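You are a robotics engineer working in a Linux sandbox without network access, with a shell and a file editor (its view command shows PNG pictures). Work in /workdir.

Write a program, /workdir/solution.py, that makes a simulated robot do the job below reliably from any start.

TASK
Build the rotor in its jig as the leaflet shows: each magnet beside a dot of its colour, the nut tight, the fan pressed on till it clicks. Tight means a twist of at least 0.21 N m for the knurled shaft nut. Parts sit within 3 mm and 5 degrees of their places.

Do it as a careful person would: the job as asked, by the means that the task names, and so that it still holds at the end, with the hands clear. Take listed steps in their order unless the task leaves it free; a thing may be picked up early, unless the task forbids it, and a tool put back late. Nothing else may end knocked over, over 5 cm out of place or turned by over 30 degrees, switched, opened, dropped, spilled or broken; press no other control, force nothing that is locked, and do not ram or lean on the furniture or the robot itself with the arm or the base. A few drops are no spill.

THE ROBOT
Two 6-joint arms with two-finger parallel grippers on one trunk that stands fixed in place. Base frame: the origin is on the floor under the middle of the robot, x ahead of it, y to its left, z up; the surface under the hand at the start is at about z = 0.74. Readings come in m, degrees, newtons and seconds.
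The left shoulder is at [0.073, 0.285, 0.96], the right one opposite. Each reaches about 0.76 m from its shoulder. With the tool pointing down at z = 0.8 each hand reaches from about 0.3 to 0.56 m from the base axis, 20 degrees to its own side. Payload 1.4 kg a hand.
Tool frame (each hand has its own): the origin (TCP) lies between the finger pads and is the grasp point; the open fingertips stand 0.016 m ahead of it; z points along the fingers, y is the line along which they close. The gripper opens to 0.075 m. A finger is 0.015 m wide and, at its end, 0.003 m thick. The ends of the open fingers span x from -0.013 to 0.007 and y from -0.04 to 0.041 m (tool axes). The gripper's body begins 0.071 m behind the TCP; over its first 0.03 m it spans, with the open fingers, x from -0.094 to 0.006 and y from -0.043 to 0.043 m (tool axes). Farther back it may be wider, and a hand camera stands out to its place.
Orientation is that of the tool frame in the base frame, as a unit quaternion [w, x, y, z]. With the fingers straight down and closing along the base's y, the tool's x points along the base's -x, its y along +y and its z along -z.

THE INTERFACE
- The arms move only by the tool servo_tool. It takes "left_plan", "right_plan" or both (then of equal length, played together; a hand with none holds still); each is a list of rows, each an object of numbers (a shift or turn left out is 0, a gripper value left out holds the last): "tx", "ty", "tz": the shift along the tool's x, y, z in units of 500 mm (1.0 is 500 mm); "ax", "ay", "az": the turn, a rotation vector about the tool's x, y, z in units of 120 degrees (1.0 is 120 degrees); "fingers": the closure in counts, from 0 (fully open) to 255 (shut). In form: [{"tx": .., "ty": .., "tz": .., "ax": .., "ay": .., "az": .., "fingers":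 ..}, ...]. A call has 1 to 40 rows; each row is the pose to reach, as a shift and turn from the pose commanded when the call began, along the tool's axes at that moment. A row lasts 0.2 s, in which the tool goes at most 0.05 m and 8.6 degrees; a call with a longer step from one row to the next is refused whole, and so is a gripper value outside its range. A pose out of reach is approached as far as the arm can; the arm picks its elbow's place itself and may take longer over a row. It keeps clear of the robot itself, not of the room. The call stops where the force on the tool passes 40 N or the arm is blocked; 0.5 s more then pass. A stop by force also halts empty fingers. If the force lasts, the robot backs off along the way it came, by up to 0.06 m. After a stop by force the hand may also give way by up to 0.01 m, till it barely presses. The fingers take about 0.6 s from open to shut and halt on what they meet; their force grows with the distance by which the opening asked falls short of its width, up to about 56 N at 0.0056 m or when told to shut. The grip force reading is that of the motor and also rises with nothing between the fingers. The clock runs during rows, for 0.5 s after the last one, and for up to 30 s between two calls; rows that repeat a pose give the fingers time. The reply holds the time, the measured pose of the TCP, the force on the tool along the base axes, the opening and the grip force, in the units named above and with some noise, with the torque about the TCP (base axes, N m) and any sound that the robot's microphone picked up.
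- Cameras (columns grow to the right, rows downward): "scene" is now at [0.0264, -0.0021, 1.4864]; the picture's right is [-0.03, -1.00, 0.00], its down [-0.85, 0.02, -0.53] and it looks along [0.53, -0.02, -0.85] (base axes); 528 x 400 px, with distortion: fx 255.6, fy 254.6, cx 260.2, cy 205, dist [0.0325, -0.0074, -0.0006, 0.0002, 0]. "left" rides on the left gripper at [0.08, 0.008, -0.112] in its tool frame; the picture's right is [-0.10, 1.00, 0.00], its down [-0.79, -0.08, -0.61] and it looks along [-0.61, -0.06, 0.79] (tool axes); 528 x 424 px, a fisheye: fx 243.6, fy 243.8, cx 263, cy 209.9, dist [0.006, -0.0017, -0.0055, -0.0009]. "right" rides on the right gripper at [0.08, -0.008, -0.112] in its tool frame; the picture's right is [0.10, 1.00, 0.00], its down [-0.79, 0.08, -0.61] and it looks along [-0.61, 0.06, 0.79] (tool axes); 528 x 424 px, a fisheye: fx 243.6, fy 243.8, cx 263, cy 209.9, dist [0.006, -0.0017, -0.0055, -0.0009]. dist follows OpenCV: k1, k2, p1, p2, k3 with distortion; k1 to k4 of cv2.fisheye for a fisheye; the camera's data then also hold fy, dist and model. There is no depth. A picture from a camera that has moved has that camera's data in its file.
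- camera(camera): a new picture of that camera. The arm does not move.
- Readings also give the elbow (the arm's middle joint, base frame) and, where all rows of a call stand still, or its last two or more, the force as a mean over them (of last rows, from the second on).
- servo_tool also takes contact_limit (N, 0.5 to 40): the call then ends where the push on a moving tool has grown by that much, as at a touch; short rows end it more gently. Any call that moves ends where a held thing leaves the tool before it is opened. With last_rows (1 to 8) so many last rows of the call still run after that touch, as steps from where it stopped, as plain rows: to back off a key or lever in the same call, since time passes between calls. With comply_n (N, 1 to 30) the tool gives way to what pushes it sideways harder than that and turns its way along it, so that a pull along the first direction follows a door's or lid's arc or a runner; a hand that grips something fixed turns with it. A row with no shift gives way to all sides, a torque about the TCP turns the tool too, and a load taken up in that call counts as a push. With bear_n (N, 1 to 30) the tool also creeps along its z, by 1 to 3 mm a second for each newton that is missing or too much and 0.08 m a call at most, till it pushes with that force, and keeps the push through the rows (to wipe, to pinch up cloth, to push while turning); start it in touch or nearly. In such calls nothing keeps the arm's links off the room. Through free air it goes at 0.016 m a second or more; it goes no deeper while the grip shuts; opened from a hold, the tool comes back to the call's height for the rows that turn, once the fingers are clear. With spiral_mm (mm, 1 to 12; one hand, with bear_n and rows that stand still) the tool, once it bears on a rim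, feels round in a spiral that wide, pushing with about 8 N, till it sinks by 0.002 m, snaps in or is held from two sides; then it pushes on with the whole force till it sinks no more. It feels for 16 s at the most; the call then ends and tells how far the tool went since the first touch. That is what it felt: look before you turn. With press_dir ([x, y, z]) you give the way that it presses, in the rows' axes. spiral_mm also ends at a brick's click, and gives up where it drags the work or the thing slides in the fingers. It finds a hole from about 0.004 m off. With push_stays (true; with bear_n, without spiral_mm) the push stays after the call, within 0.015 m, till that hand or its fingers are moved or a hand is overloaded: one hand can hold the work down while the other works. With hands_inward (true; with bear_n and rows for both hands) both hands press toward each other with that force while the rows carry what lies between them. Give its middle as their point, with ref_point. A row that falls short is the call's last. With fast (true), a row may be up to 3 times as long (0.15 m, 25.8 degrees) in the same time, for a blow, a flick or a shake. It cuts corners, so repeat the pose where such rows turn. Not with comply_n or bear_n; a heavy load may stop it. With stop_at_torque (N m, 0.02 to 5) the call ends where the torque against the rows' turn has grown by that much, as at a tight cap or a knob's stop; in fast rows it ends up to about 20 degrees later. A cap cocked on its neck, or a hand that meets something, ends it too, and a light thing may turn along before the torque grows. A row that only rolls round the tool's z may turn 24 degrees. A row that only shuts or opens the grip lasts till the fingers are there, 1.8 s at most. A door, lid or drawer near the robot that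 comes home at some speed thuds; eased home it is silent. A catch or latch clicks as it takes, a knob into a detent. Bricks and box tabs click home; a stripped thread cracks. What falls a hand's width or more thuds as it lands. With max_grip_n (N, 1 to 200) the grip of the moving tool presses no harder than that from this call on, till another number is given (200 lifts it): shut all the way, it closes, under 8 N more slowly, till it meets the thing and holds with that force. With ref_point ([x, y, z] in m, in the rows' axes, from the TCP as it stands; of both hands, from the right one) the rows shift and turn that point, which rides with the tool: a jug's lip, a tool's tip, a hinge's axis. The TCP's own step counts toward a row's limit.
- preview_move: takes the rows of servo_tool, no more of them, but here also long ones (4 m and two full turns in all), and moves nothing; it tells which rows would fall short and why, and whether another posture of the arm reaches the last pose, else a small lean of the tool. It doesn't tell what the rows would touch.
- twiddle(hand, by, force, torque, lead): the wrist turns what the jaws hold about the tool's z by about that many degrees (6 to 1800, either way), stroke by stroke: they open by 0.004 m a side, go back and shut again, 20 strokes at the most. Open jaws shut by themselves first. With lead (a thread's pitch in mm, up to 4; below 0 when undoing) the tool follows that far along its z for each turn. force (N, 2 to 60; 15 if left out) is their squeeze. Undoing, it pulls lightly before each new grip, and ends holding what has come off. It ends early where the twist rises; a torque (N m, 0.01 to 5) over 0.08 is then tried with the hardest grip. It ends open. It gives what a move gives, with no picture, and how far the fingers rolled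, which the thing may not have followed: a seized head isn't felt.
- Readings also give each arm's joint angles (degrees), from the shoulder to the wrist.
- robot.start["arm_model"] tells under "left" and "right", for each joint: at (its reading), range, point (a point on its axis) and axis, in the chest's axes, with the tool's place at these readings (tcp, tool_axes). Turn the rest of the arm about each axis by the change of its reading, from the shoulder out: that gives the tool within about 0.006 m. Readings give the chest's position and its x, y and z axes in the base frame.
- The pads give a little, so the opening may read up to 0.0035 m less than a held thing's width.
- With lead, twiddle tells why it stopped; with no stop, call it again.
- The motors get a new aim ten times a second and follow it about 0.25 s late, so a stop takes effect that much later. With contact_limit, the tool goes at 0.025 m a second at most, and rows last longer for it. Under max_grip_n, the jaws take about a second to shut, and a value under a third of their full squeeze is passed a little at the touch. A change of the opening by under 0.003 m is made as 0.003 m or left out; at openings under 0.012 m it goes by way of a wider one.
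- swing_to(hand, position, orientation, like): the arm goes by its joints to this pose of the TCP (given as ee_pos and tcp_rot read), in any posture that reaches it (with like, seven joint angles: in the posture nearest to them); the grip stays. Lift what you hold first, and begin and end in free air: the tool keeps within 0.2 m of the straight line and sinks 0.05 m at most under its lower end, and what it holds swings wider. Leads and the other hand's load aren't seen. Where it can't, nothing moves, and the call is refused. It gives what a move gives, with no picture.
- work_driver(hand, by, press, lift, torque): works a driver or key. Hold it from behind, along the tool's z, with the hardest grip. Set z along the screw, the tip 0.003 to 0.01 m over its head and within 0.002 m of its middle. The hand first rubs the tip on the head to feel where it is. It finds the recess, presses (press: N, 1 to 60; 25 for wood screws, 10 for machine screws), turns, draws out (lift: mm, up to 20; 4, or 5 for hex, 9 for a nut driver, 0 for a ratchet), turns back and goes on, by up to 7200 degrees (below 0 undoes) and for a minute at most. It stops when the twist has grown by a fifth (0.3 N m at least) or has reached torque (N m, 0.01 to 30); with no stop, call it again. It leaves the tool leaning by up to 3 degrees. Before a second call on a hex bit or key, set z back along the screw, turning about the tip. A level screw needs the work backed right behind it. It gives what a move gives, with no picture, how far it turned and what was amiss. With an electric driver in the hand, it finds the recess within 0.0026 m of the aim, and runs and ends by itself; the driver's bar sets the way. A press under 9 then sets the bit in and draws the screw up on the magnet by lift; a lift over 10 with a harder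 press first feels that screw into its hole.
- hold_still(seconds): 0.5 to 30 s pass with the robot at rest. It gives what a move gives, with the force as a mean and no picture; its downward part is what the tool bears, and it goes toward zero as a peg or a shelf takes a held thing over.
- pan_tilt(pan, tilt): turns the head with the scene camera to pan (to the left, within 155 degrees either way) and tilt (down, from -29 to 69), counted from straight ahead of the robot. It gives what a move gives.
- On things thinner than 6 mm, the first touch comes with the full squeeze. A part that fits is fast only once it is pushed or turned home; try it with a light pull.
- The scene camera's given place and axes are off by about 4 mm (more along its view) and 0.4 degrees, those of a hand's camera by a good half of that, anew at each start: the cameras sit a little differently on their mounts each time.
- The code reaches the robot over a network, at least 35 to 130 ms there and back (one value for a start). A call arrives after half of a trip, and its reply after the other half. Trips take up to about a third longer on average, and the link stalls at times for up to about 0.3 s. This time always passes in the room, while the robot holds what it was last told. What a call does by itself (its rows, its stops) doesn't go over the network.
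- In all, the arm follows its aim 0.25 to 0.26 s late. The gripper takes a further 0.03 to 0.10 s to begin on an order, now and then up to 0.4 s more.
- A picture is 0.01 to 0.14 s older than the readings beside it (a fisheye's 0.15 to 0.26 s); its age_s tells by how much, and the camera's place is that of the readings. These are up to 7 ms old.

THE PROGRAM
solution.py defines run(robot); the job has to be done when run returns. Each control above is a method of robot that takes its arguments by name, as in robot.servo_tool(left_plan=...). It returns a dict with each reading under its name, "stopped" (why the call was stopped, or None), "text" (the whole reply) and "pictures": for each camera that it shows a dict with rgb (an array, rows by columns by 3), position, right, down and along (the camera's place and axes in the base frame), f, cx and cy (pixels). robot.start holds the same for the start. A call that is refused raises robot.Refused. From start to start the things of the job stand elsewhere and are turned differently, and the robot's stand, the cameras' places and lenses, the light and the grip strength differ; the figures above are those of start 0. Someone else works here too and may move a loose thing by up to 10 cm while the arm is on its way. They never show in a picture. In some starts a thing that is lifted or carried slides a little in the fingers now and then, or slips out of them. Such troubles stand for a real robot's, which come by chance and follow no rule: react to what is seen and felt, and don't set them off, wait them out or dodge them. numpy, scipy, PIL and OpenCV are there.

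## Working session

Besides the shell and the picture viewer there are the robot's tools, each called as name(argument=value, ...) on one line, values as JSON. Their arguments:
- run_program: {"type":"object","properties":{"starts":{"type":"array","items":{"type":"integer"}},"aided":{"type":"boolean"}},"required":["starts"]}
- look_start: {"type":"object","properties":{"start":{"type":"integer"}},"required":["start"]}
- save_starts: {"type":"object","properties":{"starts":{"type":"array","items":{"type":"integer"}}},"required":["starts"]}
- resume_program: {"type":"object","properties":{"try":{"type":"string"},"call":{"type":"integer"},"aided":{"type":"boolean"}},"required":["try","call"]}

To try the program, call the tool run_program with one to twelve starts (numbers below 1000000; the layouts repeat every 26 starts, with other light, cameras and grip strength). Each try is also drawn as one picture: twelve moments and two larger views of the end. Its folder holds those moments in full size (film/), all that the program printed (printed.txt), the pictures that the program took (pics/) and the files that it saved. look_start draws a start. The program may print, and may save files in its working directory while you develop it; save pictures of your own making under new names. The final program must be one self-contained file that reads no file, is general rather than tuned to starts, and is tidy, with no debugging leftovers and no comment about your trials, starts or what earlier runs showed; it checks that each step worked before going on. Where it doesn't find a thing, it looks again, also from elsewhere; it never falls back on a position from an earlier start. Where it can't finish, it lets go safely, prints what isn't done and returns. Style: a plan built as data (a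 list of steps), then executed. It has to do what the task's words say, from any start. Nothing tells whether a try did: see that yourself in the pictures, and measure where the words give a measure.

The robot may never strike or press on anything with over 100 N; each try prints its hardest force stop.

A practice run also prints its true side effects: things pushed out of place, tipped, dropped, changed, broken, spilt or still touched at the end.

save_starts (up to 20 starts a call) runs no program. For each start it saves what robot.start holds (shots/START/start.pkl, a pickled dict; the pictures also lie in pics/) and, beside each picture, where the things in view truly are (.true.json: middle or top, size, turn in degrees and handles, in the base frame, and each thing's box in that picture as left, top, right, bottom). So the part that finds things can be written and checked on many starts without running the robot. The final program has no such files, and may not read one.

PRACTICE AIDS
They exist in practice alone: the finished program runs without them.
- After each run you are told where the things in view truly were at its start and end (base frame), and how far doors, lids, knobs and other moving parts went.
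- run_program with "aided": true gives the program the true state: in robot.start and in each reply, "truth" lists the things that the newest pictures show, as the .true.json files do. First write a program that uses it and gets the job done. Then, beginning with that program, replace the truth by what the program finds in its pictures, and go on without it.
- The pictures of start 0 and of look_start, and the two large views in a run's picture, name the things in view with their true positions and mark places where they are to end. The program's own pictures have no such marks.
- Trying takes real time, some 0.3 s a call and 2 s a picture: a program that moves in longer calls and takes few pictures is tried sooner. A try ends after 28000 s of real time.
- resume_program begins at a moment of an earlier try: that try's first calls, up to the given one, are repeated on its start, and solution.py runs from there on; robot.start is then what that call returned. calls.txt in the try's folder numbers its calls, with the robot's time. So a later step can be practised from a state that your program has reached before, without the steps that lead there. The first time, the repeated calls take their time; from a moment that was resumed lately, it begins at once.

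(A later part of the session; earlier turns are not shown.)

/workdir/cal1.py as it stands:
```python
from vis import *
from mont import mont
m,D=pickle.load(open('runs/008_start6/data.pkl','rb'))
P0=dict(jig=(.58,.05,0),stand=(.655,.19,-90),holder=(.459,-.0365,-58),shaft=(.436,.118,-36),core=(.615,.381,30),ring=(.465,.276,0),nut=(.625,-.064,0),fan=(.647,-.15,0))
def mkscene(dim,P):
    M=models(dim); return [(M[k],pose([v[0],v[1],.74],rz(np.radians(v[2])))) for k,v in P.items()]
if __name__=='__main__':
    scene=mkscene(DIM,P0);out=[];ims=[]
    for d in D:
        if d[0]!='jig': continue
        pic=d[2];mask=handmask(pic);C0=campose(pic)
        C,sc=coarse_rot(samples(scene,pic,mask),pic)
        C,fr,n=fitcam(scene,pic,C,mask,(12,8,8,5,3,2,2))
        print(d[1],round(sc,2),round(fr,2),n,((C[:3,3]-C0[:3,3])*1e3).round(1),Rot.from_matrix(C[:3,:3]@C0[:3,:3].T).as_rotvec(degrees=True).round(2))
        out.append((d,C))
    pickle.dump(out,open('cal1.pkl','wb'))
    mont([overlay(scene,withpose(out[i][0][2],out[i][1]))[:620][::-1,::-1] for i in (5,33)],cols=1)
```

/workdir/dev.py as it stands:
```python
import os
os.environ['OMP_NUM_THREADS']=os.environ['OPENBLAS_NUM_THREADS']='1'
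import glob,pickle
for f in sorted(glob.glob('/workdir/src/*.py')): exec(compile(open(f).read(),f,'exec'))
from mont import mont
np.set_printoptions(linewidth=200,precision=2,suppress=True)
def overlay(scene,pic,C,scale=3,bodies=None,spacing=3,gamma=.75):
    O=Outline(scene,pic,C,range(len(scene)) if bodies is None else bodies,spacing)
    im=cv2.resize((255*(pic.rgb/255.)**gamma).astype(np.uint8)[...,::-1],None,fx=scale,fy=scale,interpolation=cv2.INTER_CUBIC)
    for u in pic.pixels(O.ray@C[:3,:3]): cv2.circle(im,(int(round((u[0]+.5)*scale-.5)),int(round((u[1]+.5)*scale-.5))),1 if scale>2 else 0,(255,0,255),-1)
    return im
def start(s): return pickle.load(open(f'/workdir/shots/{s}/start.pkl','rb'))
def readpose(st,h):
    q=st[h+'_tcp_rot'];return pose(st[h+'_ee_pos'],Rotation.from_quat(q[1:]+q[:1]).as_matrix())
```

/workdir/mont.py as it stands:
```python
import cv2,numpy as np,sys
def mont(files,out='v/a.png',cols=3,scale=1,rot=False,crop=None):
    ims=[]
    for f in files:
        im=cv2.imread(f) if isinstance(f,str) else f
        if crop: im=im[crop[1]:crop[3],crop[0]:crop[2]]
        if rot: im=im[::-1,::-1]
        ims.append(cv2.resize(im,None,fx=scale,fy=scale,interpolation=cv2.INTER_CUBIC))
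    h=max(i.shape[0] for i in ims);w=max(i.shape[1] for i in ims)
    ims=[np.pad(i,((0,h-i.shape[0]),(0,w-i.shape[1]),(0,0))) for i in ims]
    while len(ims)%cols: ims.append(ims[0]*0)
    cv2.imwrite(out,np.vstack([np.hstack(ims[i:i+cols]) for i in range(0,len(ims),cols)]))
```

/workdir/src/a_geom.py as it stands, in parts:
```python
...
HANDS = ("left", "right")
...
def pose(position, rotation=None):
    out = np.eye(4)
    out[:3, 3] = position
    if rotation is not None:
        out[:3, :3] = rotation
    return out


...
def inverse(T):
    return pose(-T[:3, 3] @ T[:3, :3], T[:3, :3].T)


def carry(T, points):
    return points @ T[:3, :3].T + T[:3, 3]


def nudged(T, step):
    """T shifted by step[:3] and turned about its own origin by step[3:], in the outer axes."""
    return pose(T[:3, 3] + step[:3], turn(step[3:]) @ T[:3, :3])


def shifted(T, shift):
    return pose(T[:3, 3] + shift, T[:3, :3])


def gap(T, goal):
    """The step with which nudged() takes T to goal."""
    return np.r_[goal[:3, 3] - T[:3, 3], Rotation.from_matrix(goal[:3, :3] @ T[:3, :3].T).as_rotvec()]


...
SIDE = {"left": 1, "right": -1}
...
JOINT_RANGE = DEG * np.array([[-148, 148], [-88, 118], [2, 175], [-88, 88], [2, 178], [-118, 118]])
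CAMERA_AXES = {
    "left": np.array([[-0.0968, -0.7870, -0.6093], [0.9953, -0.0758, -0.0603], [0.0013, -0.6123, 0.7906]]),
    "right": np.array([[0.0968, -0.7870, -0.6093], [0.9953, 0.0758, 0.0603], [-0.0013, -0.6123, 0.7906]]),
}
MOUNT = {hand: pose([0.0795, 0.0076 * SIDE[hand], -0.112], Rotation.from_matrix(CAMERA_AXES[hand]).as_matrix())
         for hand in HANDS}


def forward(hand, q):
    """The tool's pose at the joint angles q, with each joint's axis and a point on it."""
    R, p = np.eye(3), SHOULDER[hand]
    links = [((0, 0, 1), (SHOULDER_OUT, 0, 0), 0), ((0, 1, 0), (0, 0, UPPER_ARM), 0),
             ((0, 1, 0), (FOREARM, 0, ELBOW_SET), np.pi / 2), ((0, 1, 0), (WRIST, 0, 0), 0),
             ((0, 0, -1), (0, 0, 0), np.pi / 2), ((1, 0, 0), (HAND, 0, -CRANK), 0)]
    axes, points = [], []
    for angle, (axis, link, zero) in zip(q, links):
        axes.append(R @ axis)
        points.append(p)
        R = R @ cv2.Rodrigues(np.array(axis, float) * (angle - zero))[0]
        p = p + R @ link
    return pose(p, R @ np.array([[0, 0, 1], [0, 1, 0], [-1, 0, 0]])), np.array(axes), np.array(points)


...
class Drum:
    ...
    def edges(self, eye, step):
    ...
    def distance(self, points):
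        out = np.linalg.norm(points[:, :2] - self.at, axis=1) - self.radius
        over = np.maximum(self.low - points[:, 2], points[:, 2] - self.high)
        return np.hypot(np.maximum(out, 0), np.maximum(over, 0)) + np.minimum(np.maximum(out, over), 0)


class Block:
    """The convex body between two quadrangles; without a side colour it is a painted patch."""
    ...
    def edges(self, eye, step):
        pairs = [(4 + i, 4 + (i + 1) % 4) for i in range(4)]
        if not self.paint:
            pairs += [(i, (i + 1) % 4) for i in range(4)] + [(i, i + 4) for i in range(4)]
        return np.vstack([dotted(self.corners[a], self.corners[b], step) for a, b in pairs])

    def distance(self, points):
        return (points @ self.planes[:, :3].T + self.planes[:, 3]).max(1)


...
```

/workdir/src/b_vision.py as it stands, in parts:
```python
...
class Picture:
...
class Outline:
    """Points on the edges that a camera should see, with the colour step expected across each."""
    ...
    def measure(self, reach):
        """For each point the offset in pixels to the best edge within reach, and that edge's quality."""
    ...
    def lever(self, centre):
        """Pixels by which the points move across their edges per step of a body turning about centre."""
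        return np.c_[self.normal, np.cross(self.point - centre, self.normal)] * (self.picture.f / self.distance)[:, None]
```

```bash
cd /workdir; python3 -c "
from mont import mont
mont([f'runs/004_start6/part{i}.png' for i in range(6)],cols=3,rot=True)
mont(['runs/004_start6/s0.png','runs/004_start6/leaf1.png'],out='v/b.png',cols=2,scale=1.7)
import pickle
v,d,P=pickle.load(open('cal2.pkl','rb'));print({k:round(float(x),2) for k,x in d.items()});print(P)
"; grep -n "def mkscene" -A40 vis.py cal1.py | head -90
```

```text
{'jo': -0.29, 'jx': 49.67, 'jy': 60.0, 'jh': 10.62, 'jr': 21.48, 'jb': 37.24, 'jhole': 5.98, 'lx': -37.13, 'lhx': 4.74, 'lhy': 40.65, 'jm0': 5.42, 'jm1': 20.97, 'jmw': 2.22, 'sb': 7.28, 'sr': 15.7, 'sh': 6.46, 'hb': 4.06, 'px': 11.0, 'py': 5.5, 'c0': 28.87, 'c1': 36.74, 'th0': 73.08, 'th1': 95.74, 'tr': 4.71, 'sm0': 6.83, 'sm1': 26.3, 'smw': 2.07, 'cs': 20.7, 'csx': 2.85, 'csy': 8.55, 'cd': 12.59, 'cdr': 4.82, 'chole': 6.39, 'cm': 7.34, 'cmx': 1.72, 'cmy': 4.07, 'rt': 3.68, 'rr': 13.91, 'rhole': 6.61, 'nhole': 6.27, 'fr': 27.18, 'fhub': 9.0}
{'jig': array([0.58523056, 0.0498472 , 0.0008412 ]), 'stand': array([  0.65500211,   0.18999902, -89.99999465]), 'holder': array([ 4.59065514e-01, -3.64820018e-02, -5.81785794e+01]), 'shaft': array([  0.43596394,   0.11802162, -36.0052223 ]), 'core': array([ 0.61495838,  0.38101313, 30.00059883]), 'ring': array([ 4.64959338e-01,  2.76012899e-01, -1.38772216e-18]), 'nut': array([ 6.24949084e-01, -6.40493096e-02, -1.92907155e-18]), 'fan': array([ 6.47019843e-01, -1.49980453e-01, -9.97988547e-19])}
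cal1.py:5:def mkscene(dim,P):
cal1.py-6-    M=models(dim); return [(M[k],pose([v[0],v[1],.74],rz(np.radians(v[2])))) for k,v in P.items()]
cal1.py-7-if __name__=='__main__':
cal1.py-8-    scene=mkscene(DIM,P0);out=[];ims=[]
cal1.py-9-    for d in D:
cal1.py-10-        if d[0]!='jig': continue
cal1.py-11-        pic=d[2];mask=handmask(pic);C0=campose(pic)
cal1.py-12-        C,sc=coarse_rot(samples(scene,pic,mask),pic)
cal1.py-13-        C,fr,n=fitcam(scene,pic,C,mask,(12,8,8,5,3,2,2))
cal1.py-14-        print(d[1],round(sc,2),round(fr,2),n,((C[:3,3]-C0[:3,3])*1e3).round(1),Rot.from_matrix(C[:3,:3]@C0[:3,:3].T).as_rotvec(degrees=True).round(2))
cal1.py-15-        out.append((d,C))
cal1.py-16-    pickle.dump(out,open('cal1.pkl','wb'))
cal1.py-17-    mont([overlay(scene,withpose(out[i][0][2],out[i][1]))[:620][::-1,::-1] for i in (5,33)],cols=1)
```

View /workdir/v/a.png

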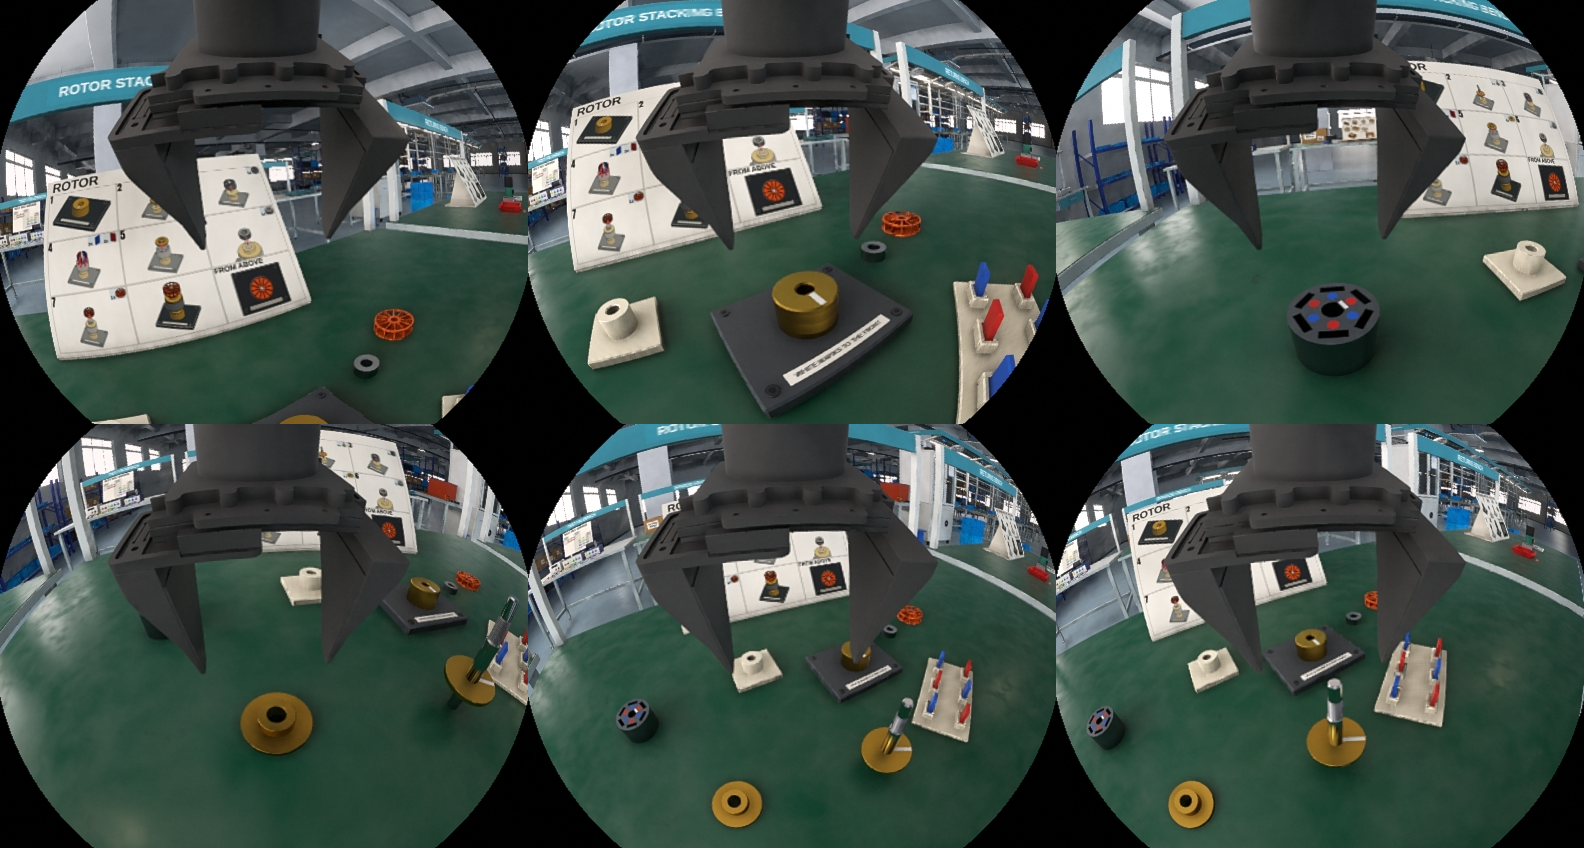

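View /workdir/v/b.png

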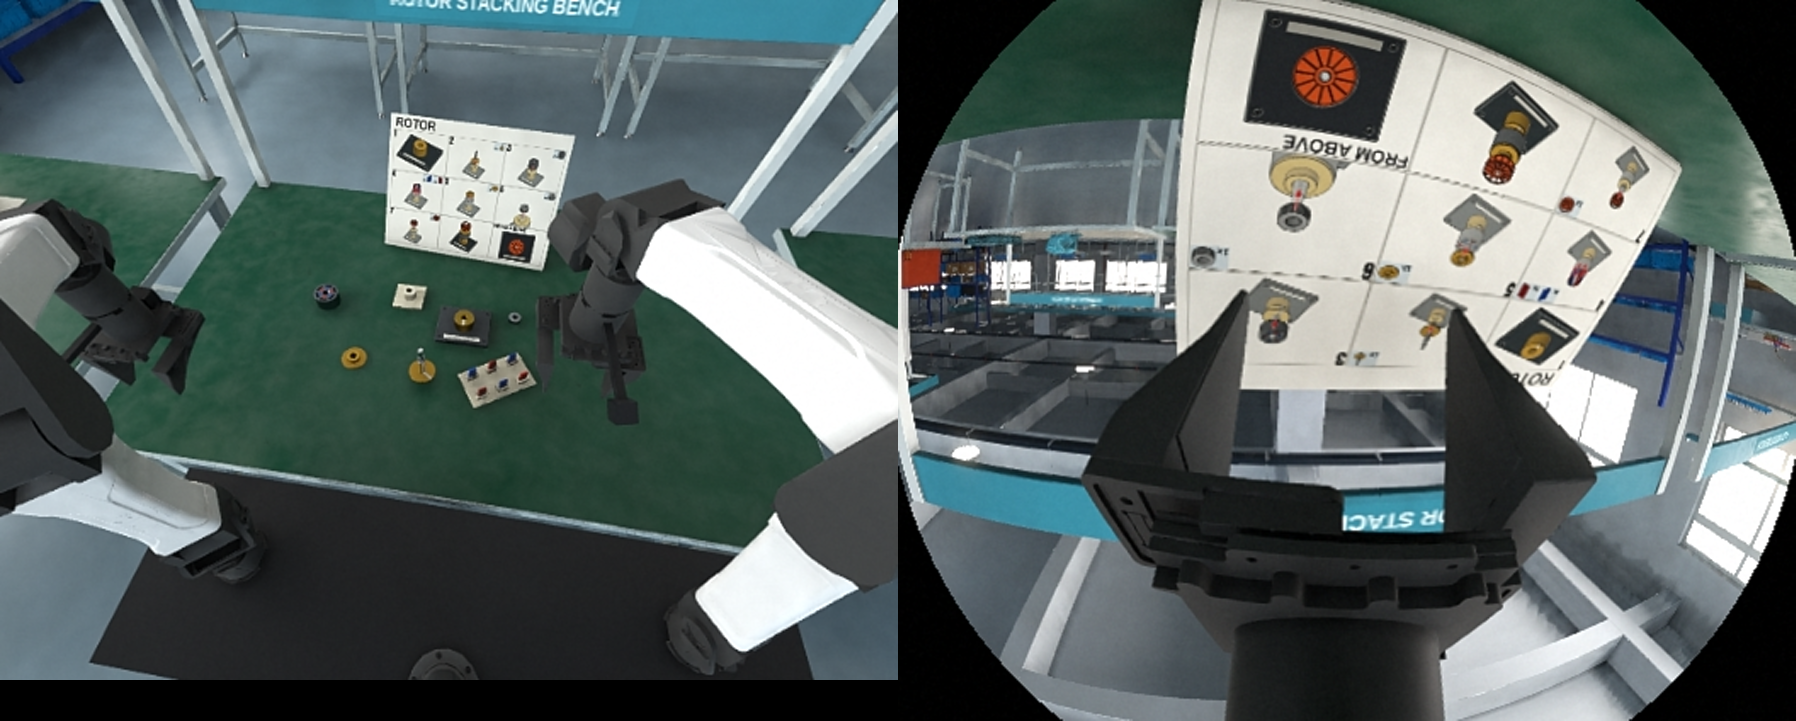

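```bash
cd /workdir; head -c 900 shots/0/pics/000_right.true.json; echo; sed -n '/^def models/,/^def /p' vis.py | head -50
python3 - <<'E'
import re
s=open('src/a_geom.py').read()
s=s.replace('''MOUNT = {hand: pose([0.0795, 0.0076 * SIDE[hand], -0.112], Rotation.from_matrix(CAMERA_AXES[hand]).as_matrix())
         for hand in HANDS}''','''MOUNT = {hand: pose([0.0795, 0.0078 * SIDE[hand], -0.112], Rotation.from_matrix(CAMERA_AXES[hand]).as_matrix())
         for hand in HANDS}''')
open('src/a_geom.py','w').write(s)
E
cat > t1.py <<'E'
from dev import *
for h in HANDS:
    M=[]
    for s in range(26):
        st=start(s);M.append(gap(MOUNT[h],inverse(readpose(st,h))@Picture(st['pictures'][h]).told)*[1e3,1e3,1e3,57.3,57.3,57.3])
    print(h,np.mean(M,0),np.std(M,0))
print([(round(start(s)['pictures']['left']['f'],1),round(start(s)['pictures']['left']['cx'],1)) for s in range(8)])
m,D=pickle.load(open('runs/008_start6/data.pkl','rb'))
ims=[]
for i in (1,3,6,8):
    im=D[i][2]['rgb'][::-1,::-1][20:290,90:440,::-1]
    ims.append((255*(im/255.)**.55).astype(np.uint8))
mont(ims,cols=2,scale=2.6)
E
python3 t1.py
```

```text
{"time_s": 0.0, "things": [{"name": "collared shaft", "centre": [0.423, 0.203, 0.797], "size": [0.054, 0.054, 0.114], "yaw": -64.0, "tilt": 0, "foot_top_z": [0.74, 0.854], "box": [477, 180, 511, 220]}, {"name": "slotted core", "centre": [0.344, 0.042, 0.756], "size": [0.056, 0.056, 0.032], "yaw": -101.0, "tilt": 0, "foot_top_z": [0.74, 0.772], "box": [427, 112, 469, 158]}, {"name": "brass end ring", "centre": [0.614, -0.154, 0.747], "size": [0.054, 0.054, 0.013], "yaw": -115.0, "tilt": 0, "foot_top_z": [0.74, 0.753], "box": [293, 234, 321, 255]}, {"name": "red magnet", "centre": [0.402, -0.17, 0.761], "size": [0.016, 0.005, 0.032], "yaw": -71.0, "tilt": 0, "foot_top_z":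 [0.745, 0.777], "box": [317, 142, 332, 155]}, {"name": "blue magnet", "centre": [0.417, -0.215, 0.761], "size": [0.016, 0.005, 0.032], "yaw": -71.0, "tilt": 0, "foot_top_z": [0.745, 0.777], "box": [286, 149, 299, 161]}, {
def models(D):
    class d: pass
    d.__dict__; g=lambda k:D[k]
    dec=lambda size,z,c,**k:Solid(size,z,z+.02,c,**k)
    M={}
    M['jig']=[Solid((g('jx'),g('jy')),0,g('jh'),'plate','plate_s',x=g('jo')),Solid(g('jr'),g('jh'),g('jb'),'brass','brass_s'),dec(g('jhole'),g('jb'),'hole'),
       dec(((g('jm1')-g('jm0'))/2,g('jmw')),g('jb')+.02,'white',x=-(g('jm0')+g('jm1'))/2),dec((g('lhx'),g('lhy')),g('jh'),'white',x=g('lx'))]
    M['stand']=[Solid((35,35),0,g('sb'),'ivory','ivory_s'),Solid(g('sr'),g('sb'),28,'ivory','ivory_s'),dec(g('sh'),28,'hole')]
    M['holder']=[Solid((72,42),0,g('hb'),'ivory','ivory_s')]
    for i,(x,y) in enumerate([(x,y) for y in(-24,24) for x in(-47,0,47)]):
        c='red' if i%2==0 else 'blue'
        M['holder']+=[Solid((g('px'),g('py')),g('hb'),15,'ivory','ivory_s',x=x,y=y,edges=False),Solid((8,2.5),5,37,c,c,x=x,y=y)]
    M['shaft']=[Solid(6,0,g('c0'),'chrome','chrome'),Solid(27,g('c0'),g('c1'),'brass','brass_s'),Solid(6,g('c1'),g('th0'),'chrome','chrome',edges=False),Solid(6,g('th0'),g('th1'),'thread','thread'),Solid(g('tr'),g('th1'),114,'tip','chrome'),
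       dec((g('smw'),(g('sm1')-g('sm0'))/2),g('c1'),'white',y=-(g('sm0')+g('sm1'))/2)]
    M['core']=[Solid(28,0,32,'iron','iron_s'),dec(g('chole'),32,'hole'),dec((g('cmy'),g('cmx')),32.02,'white',y=-g('cm'))]
    for k in range(6):
        a=np.radians(270+60*k);u=np.array([np.cos(a),np.sin(a)])
        M['core']+=[dec((g('csx'),g('csy')),32,'hole',x=u[0]*g('cs'),y=u[1]*g('cs'),yaw=270+60*k),dec(g('cdr'),32,'red' if k%2==0 else 'blue',x=u[0]*g('cd'),y=u[1]*g('cd'))]
    M['ring']=[Solid(27,0,g('rt'),'brass','brass_s'),Solid(g('rr'),g('rt'),13,'brass','brass_s'),dec(g('rhole'),13,'hole')]
    M['nut']=[Solid(14,0,12,'steel','steel_s'),dec(g('nhole'),12,'hole')]
    M['fan']=[Solid(g('fr'),0,15,'orange','orange')]
    return M
def cast(scene,o,d):
left [-0.04 -0.01  0.26 -0.06  0.01  0.05] [0.28 0.26 0.17 0.08 0.08 0.06]
right [ 0.   -0.01 -0.56  0.07  0.02 -0.05] [0.25 0.28 0.17 0.06 0.07 0.07]
[(243.6, 263.0), (243.6, 263.0), (243.6, 263.0), (243.6, 263.0), (243.6, 263.0), (243.6, 263.0), (243.6, 263.0), (243.6, 263.0)]
```

View /workdir/v/a.png

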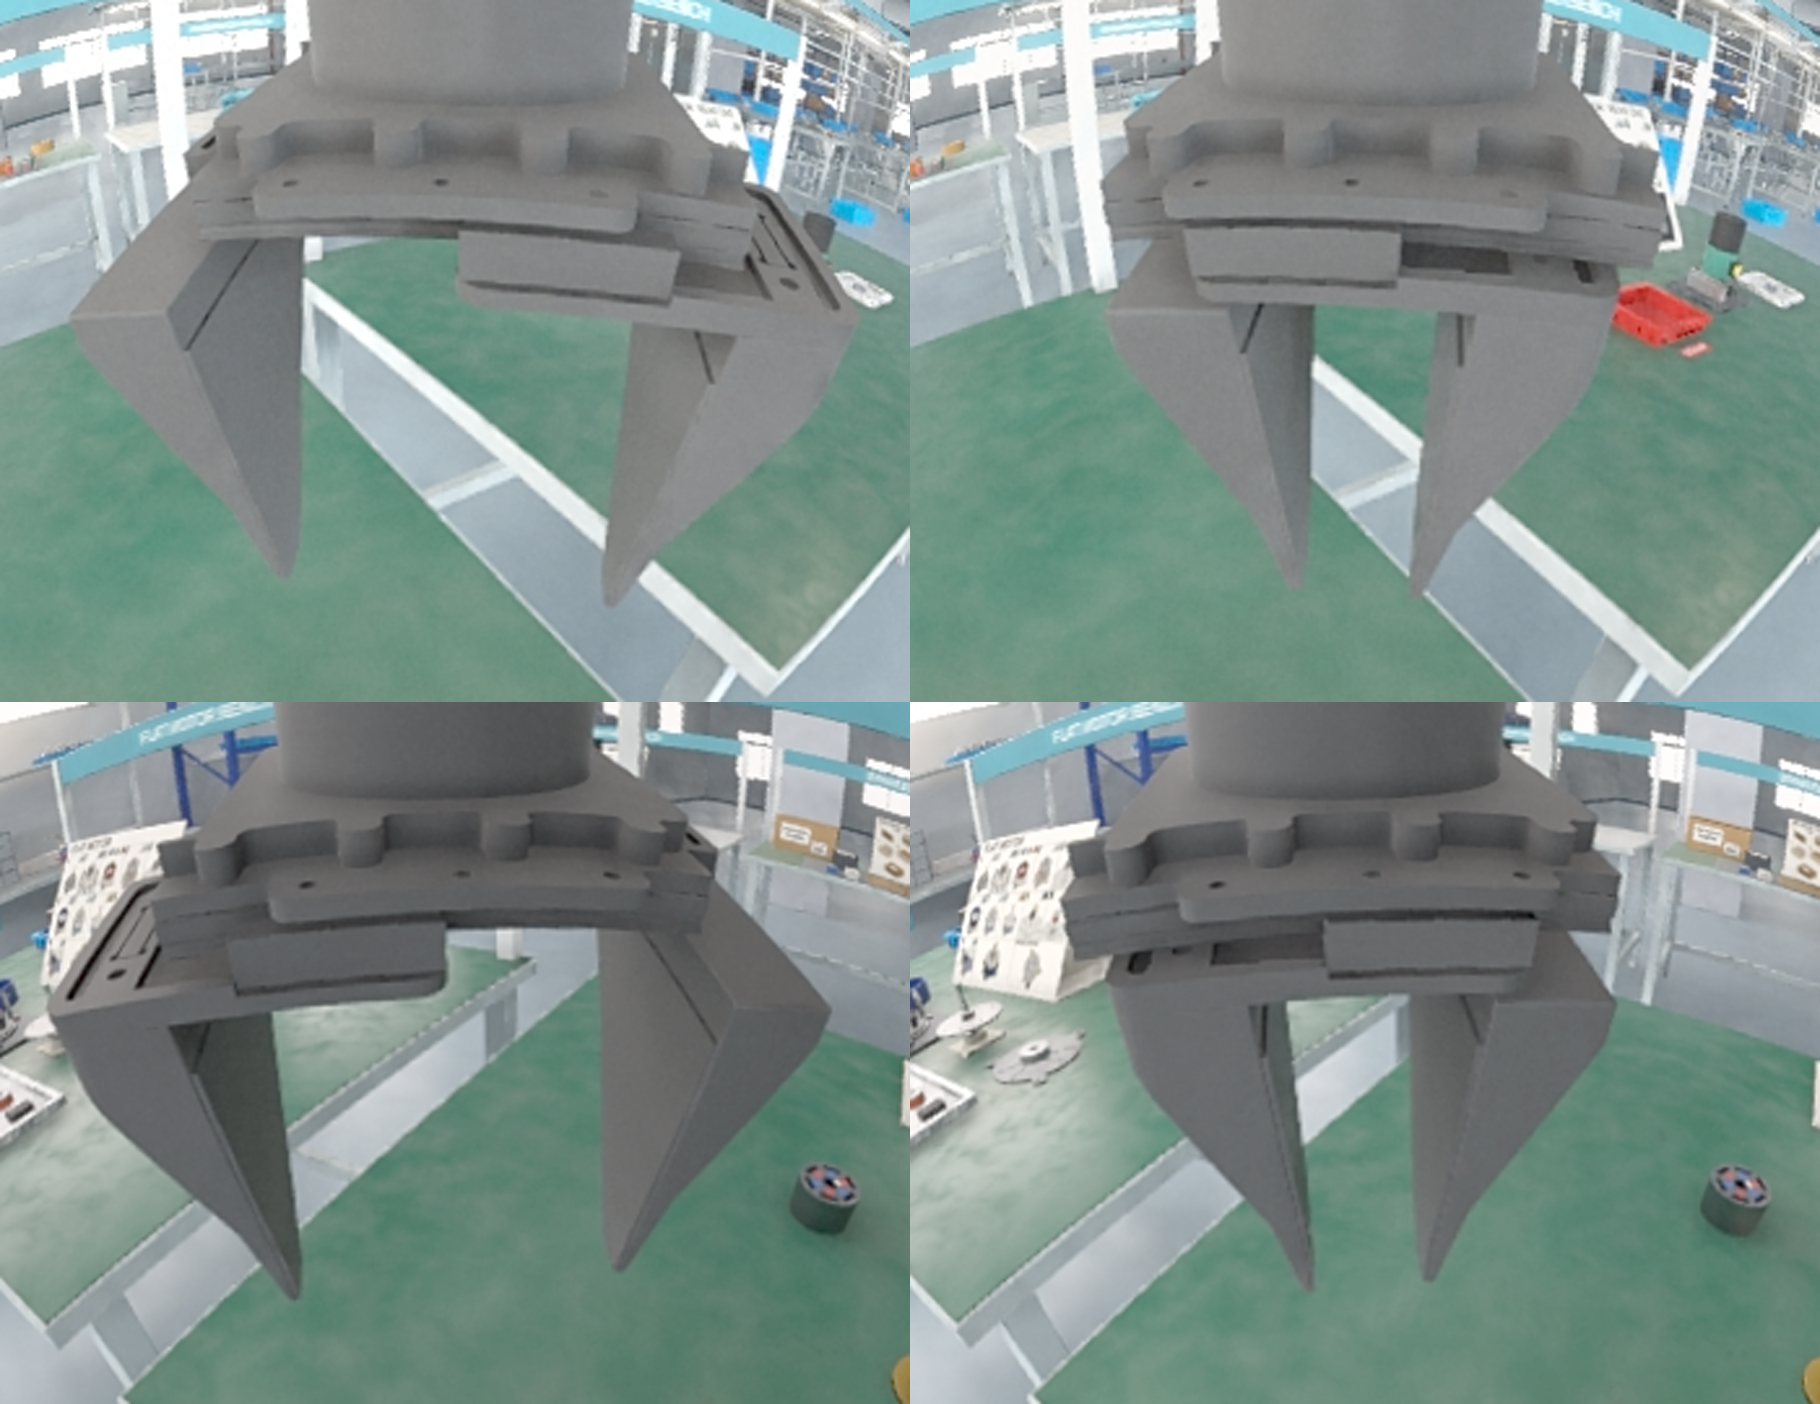

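```bash
cd /workdir; cat > fitdims.py <<'E'
from dev import *
from scipy.spatial import cKDTree
def rawedges(scene,C,pic,k,spacing=3.5):
    shapes,T=scene[k];local=(C[:3,3]-T[:3,3])@T[:3,:3];step=np.linalg.norm(local-shapes[0].middle)*spacing/pic.f
    return step,local
def dimjac(O,scene,pert,eps):
    """pixels per unit of each dim"""
    J=np.zeros((len(O.point),len(pert)))
    for k in set(O.body):
        step,local=rawedges(scene,O.camera,O.picture,k);m=O.body==k
        E=lambda sc:carry(sc[k][1],np.vstack([s.edges(local,step) for s in sc[k][0] if s.outline])[:,:3])
        e=E(scene);i=cKDTree(e).query(O.point[m])[1]
        for j,sc in enumerate(pert):
            e2=E(sc)
            if len(e2)==len(e): J[m,j]=((e2[i]-e[i])*O.normal[m]).sum(1)*O.picture.f/O.distance[m]/eps
    return J
E
cat > t2.py <<'E'
from fitdims import *
Z=[16,6,-6,-20,-34,-48]
D=dict(tip=16.,**{f't{i}':t for i,t in enumerate([2.5,4.5,7.5,12,17,23])},**{f'b{i}':b for i,b in enumerate([-6,-15.5,-26,-37,-50,-64])},f0=6.5,f1=6.5)
def finger(D,s):
    z=[D['tip']]+Z[1:];out=[]
    f=np.linspace(D['f0'],D['f1'],6)
    for i in range(5):
        out.append(Block([(x,s*y,z[j]) for j in (i+1,i) for x,y in ((f[j],0),(f[j],D[f't{j}']),(D[f'b{j}'],D[f't{j}']*.6),(D[f'b{j}'],0))],'finger','finger'))
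    return out
body=[box((52,60),-95,-52,'finger','finger',at=(-42,0),outline=False)]
def scn(F,w): return [(F[s],pose([0,s*w/2,2])) for s in (1,-1)]+[(body,pose([0,0,2]))]
m,R=pickle.load(open('runs/008_start6/data.pkl','rb'))
G=[]
for h in HANDS:
    for s in range(26):
        st=start(s);V=[(Picture(st['pictures'][h]),st[h+'_width'])]
        if s==6: V+=[(Picture(d[2]),d[3][h+'_width']) for d in R[1:11] if d[1]==h]
        G.append(dict(h=h,s=s,V=V,x=np.zeros(6)))
cam=lambda g:shifted(nudged(MOUNT[g['h']],g['x']),[0,0,2])
keys=list(D);D0=dict(D);sig=np.r_[[2.3e-3]*3,[.25*DEG]*3]
for it,reach in enumerate((10,8,6,4,3,3,2,2)):
    F={s:finger(D,s) for s in (1,-1)};PF=[{s:finger({**D,k:D[k]+1e-3},s) for s in (1,-1)} for k in keys]
    for g in G:
        rows=[]
        for pic,w in g['V']:
            sc=scn(F,w);O=Outline(sc,pic,cam(g),(0,1));off,q=O.measure(reach)
            rows.append((off,q,dimjac(O,sc,[scn(f,w) for f in PF],1e-3),-O.lever(cam(g)[:3,3])))
        g['r']=[np.concatenate(a) for a in zip(*rows)];g['d']=np.zeros(6)
    x=np.zeros(len(keys))
    for k in range(6):
        H=np.eye(len(keys))/9.;b=H@np.array([D0[k]-D[k] for k in keys]);H[0,0]+=100;H[-1,-1]+=10;H[-2,-2]+=10;st=[]
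        for g in G:
            off,q,J,Jc=g['r'];e=off-J@x-Jc@g['d'];w=(q>.15)/(1+(e/(max(reach*.2,.4)*(3 if k<2 else 1)))**2)
            Hc=np.linalg.inv(Jc.T@(Jc*w[:,None])+np.diag(1/sig**2));B=J.T@(Jc*w[:,None]);gc=Jc.T@(w*off)-g['x']/sig**2
            H+=J.T@(J*w[:,None])-B@Hc@B.T;b+=J.T@(w*off)-B@Hc@gc;st.append((Hc,B,gc))
        x=np.linalg.solve(H,b)
        for g,(Hc,B,gc) in zip(G,st): g['d']=Hc@(gc-B.T@x)
    for j,k in enumerate(keys): D[k]+=x[j]
    E=np.concatenate([(g['r'][0]-g['r'][2]@x-g['r'][3]@g['d'])[g['r'][1]>.15] for g in G])
    for g in G: g['x']+=g['d']
    print(reach,len(E),np.median(abs(E)).round(3),(abs(E)<.7).mean().round(2))
print({k:round(float(v),2) for k,v in D.items()})
for h in HANDS:
    X=np.array([g['x'] for g in G if g['h']==h])*[1e3,1e3,1e3,57.3,57.3,57.3];print(h,X.mean(0),X.std(0),X[6])
F={s:finger(D,s) for s in (1,-1)}
mont([overlay(scn(F,G[i]['V'][j][1]),G[i]['V'][j][0],cam(G[i]),bodies=(0,1))[::-1,::-1][250:860,300:1300] for i,j in ((6,3),(32,1),(3,0),(40,0))],cols=2,scale=.9)
E
time python3 t2.py
```

```text
10 5356 0.253 0.87
8 5486 0.208 0.91
6 5358 0.205 0.92
4 5179 0.202 0.92
3 5010 0.197 0.92
3 4954 0.202 0.92
2 4556 0.204 0.91
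2 4561 0.197 0.91
{'tip': 14.08, 't0': 2.76, 't1': 3.95, 't2': 5.23, 't3': 8.44, 't4': 13.99, 't5': 19.07, 'b0': -4.04, 'b1': -12.24, 'b2': -20.96, 'b3': -29.61, 'b4': -50.0, 'b5': -64.0, 'f0': 5.62, 'f1': 8.48}
left [-0.2   0.27 -1.04 -0.09 -0.03  0.05] [1.72 1.29 1.87 0.07 0.05 0.05] [ 1.12  1.19 -2.69 -0.03 -0.09  0.19]
right [-0.37  0.14 -2.27  0.04 -0.05 -0.03] [2.01 1.02 2.64 0.09 0.05 0.05] [-0.68 -1.1  -3.6   0.27 -0.19 -0.02]
real	0m23.898s
user	0m23.568s
sys	0m0.342s
```

View /workdir/v/a.png

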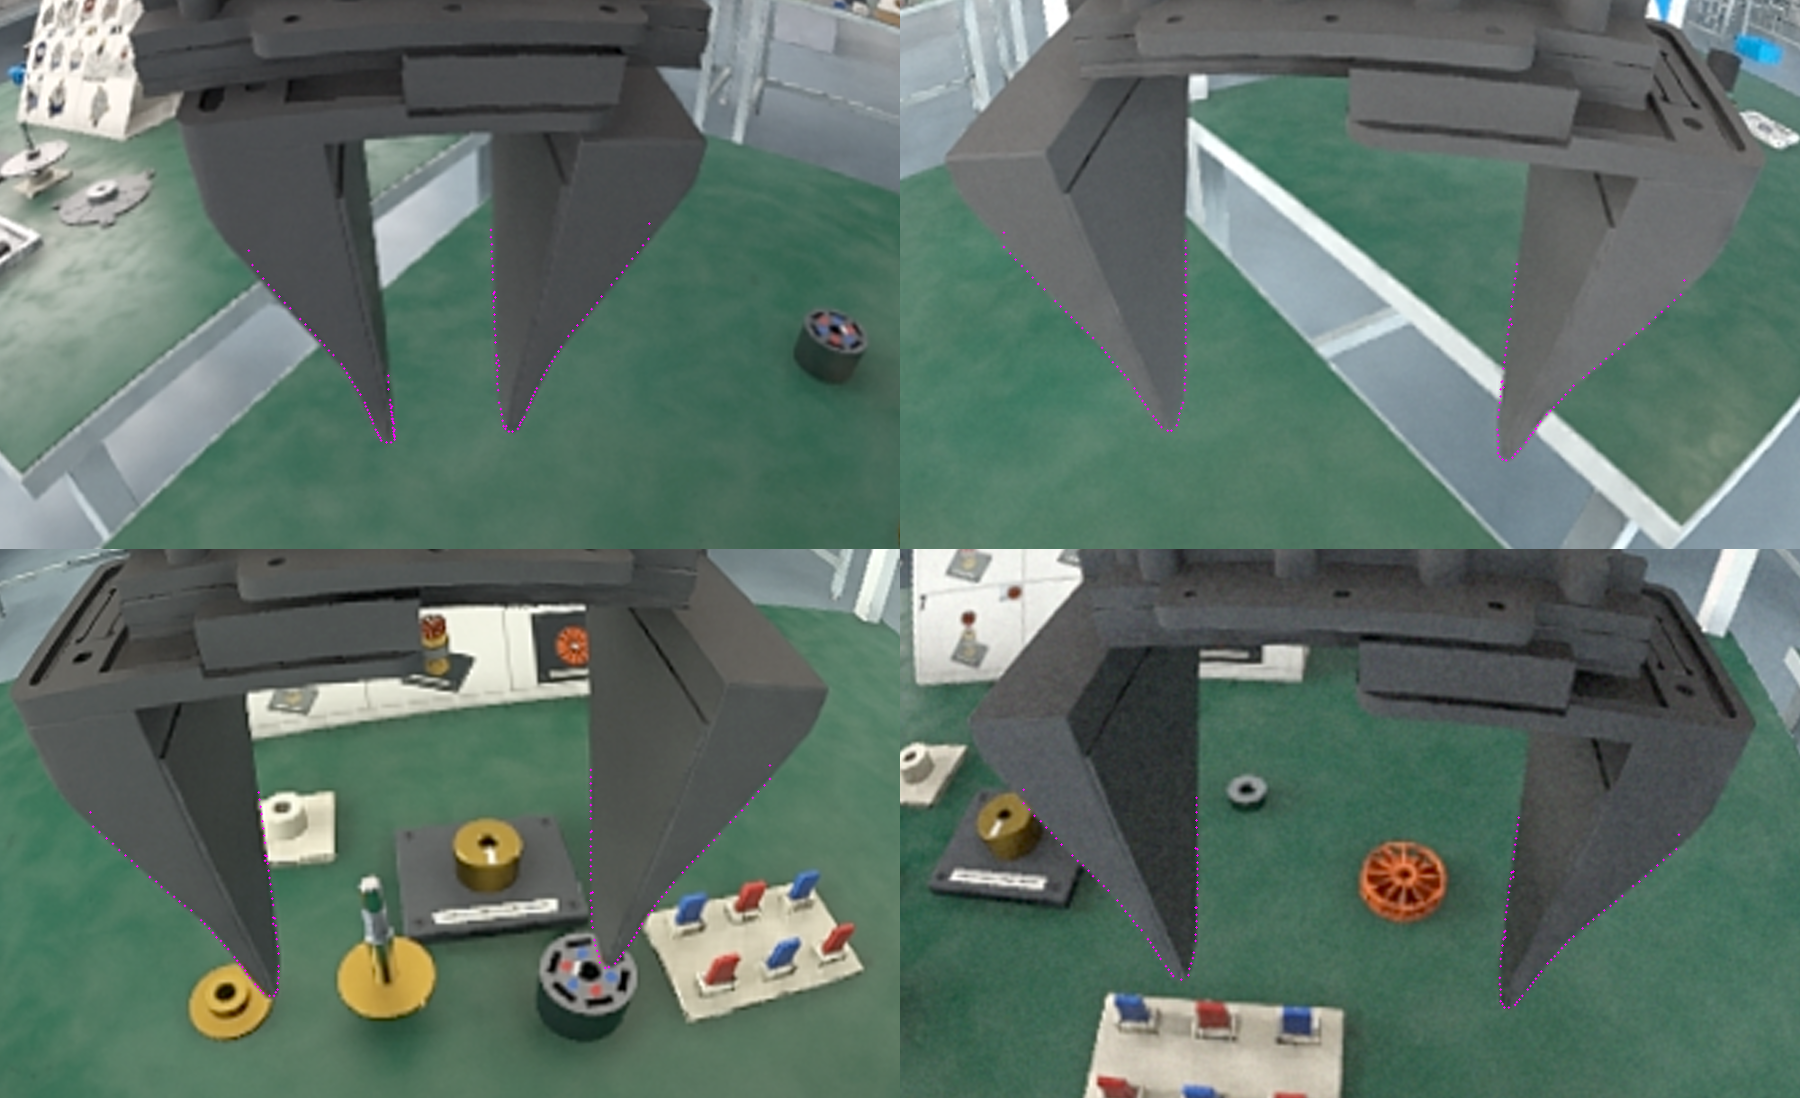

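```bash
cd /workdir; python3 - <<'E'
from dev import *
for h in HANDS:
    M=[inverse(readpose(start(s),h))@Picture(start(s)['pictures'][h]).told for s in range(26)]
    print(h,(np.mean(M,0)[:3,3]*1e3).round(2),Rotation.from_matrix([m[:3,:3] for m in M]).mean().as_rotvec().round(4).tolist())
E
python3 - <<'E'
import re
s=open('/workdir/src/a_geom.py').read()
a=s.index('CAMERA_AXES = {');b=s.index('def forward')
print(s[a:b])
E
python3 - <<'E'
from dev import *
ims=[]
im=cv2.imread('runs/004_start6/part0.png')[::-1,::-1];ims.append(im[290:390,335:435])
im=cv2.imread('runs/004_start6/part1.png')[::-1,::-1];ims.append(im[190:290,315:415]);ims.append(im[250:350,228:328]);ims.append(im[255:355,420:520])
im=cv2.imread('runs/004_start6/part2.png')[::-1,::-1];ims.append(im[278:378,228:328])
im=cv2.imread('runs/004_start6/part5.png')[::-1,::-1];ims.append(im[248:348,228:328])
mont([(255*(i/255.)**.7).astype(np.uint8) for i in ims],cols=3,scale=5)
E
```

```text
left [  79.46    7.79 -111.74] [-0.4962, -0.5476, 1.6017]
right [  79.5    -7.81 -112.56] [-0.5334, -0.4835, 1.4152]
CAMERA_AXES = {
    "left": np.array([[-0.0968, -0.7870, -0.6093], [0.9953, -0.0758, -0.0603], [0.0013, -0.6123, 0.7906]]),
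    "right": np.array([[0.0968, -0.7870, -0.6093], [0.9953, 0.0758, 0.0603], [-0.0013, -0.6123, 0.7906]]),
}
MOUNT = {hand: pose([0.0795, 0.0078 * SIDE[hand], -0.112], Rotation.from_matrix(CAMERA_AXES[hand]).as_matrix())
         for hand in HANDS}
```

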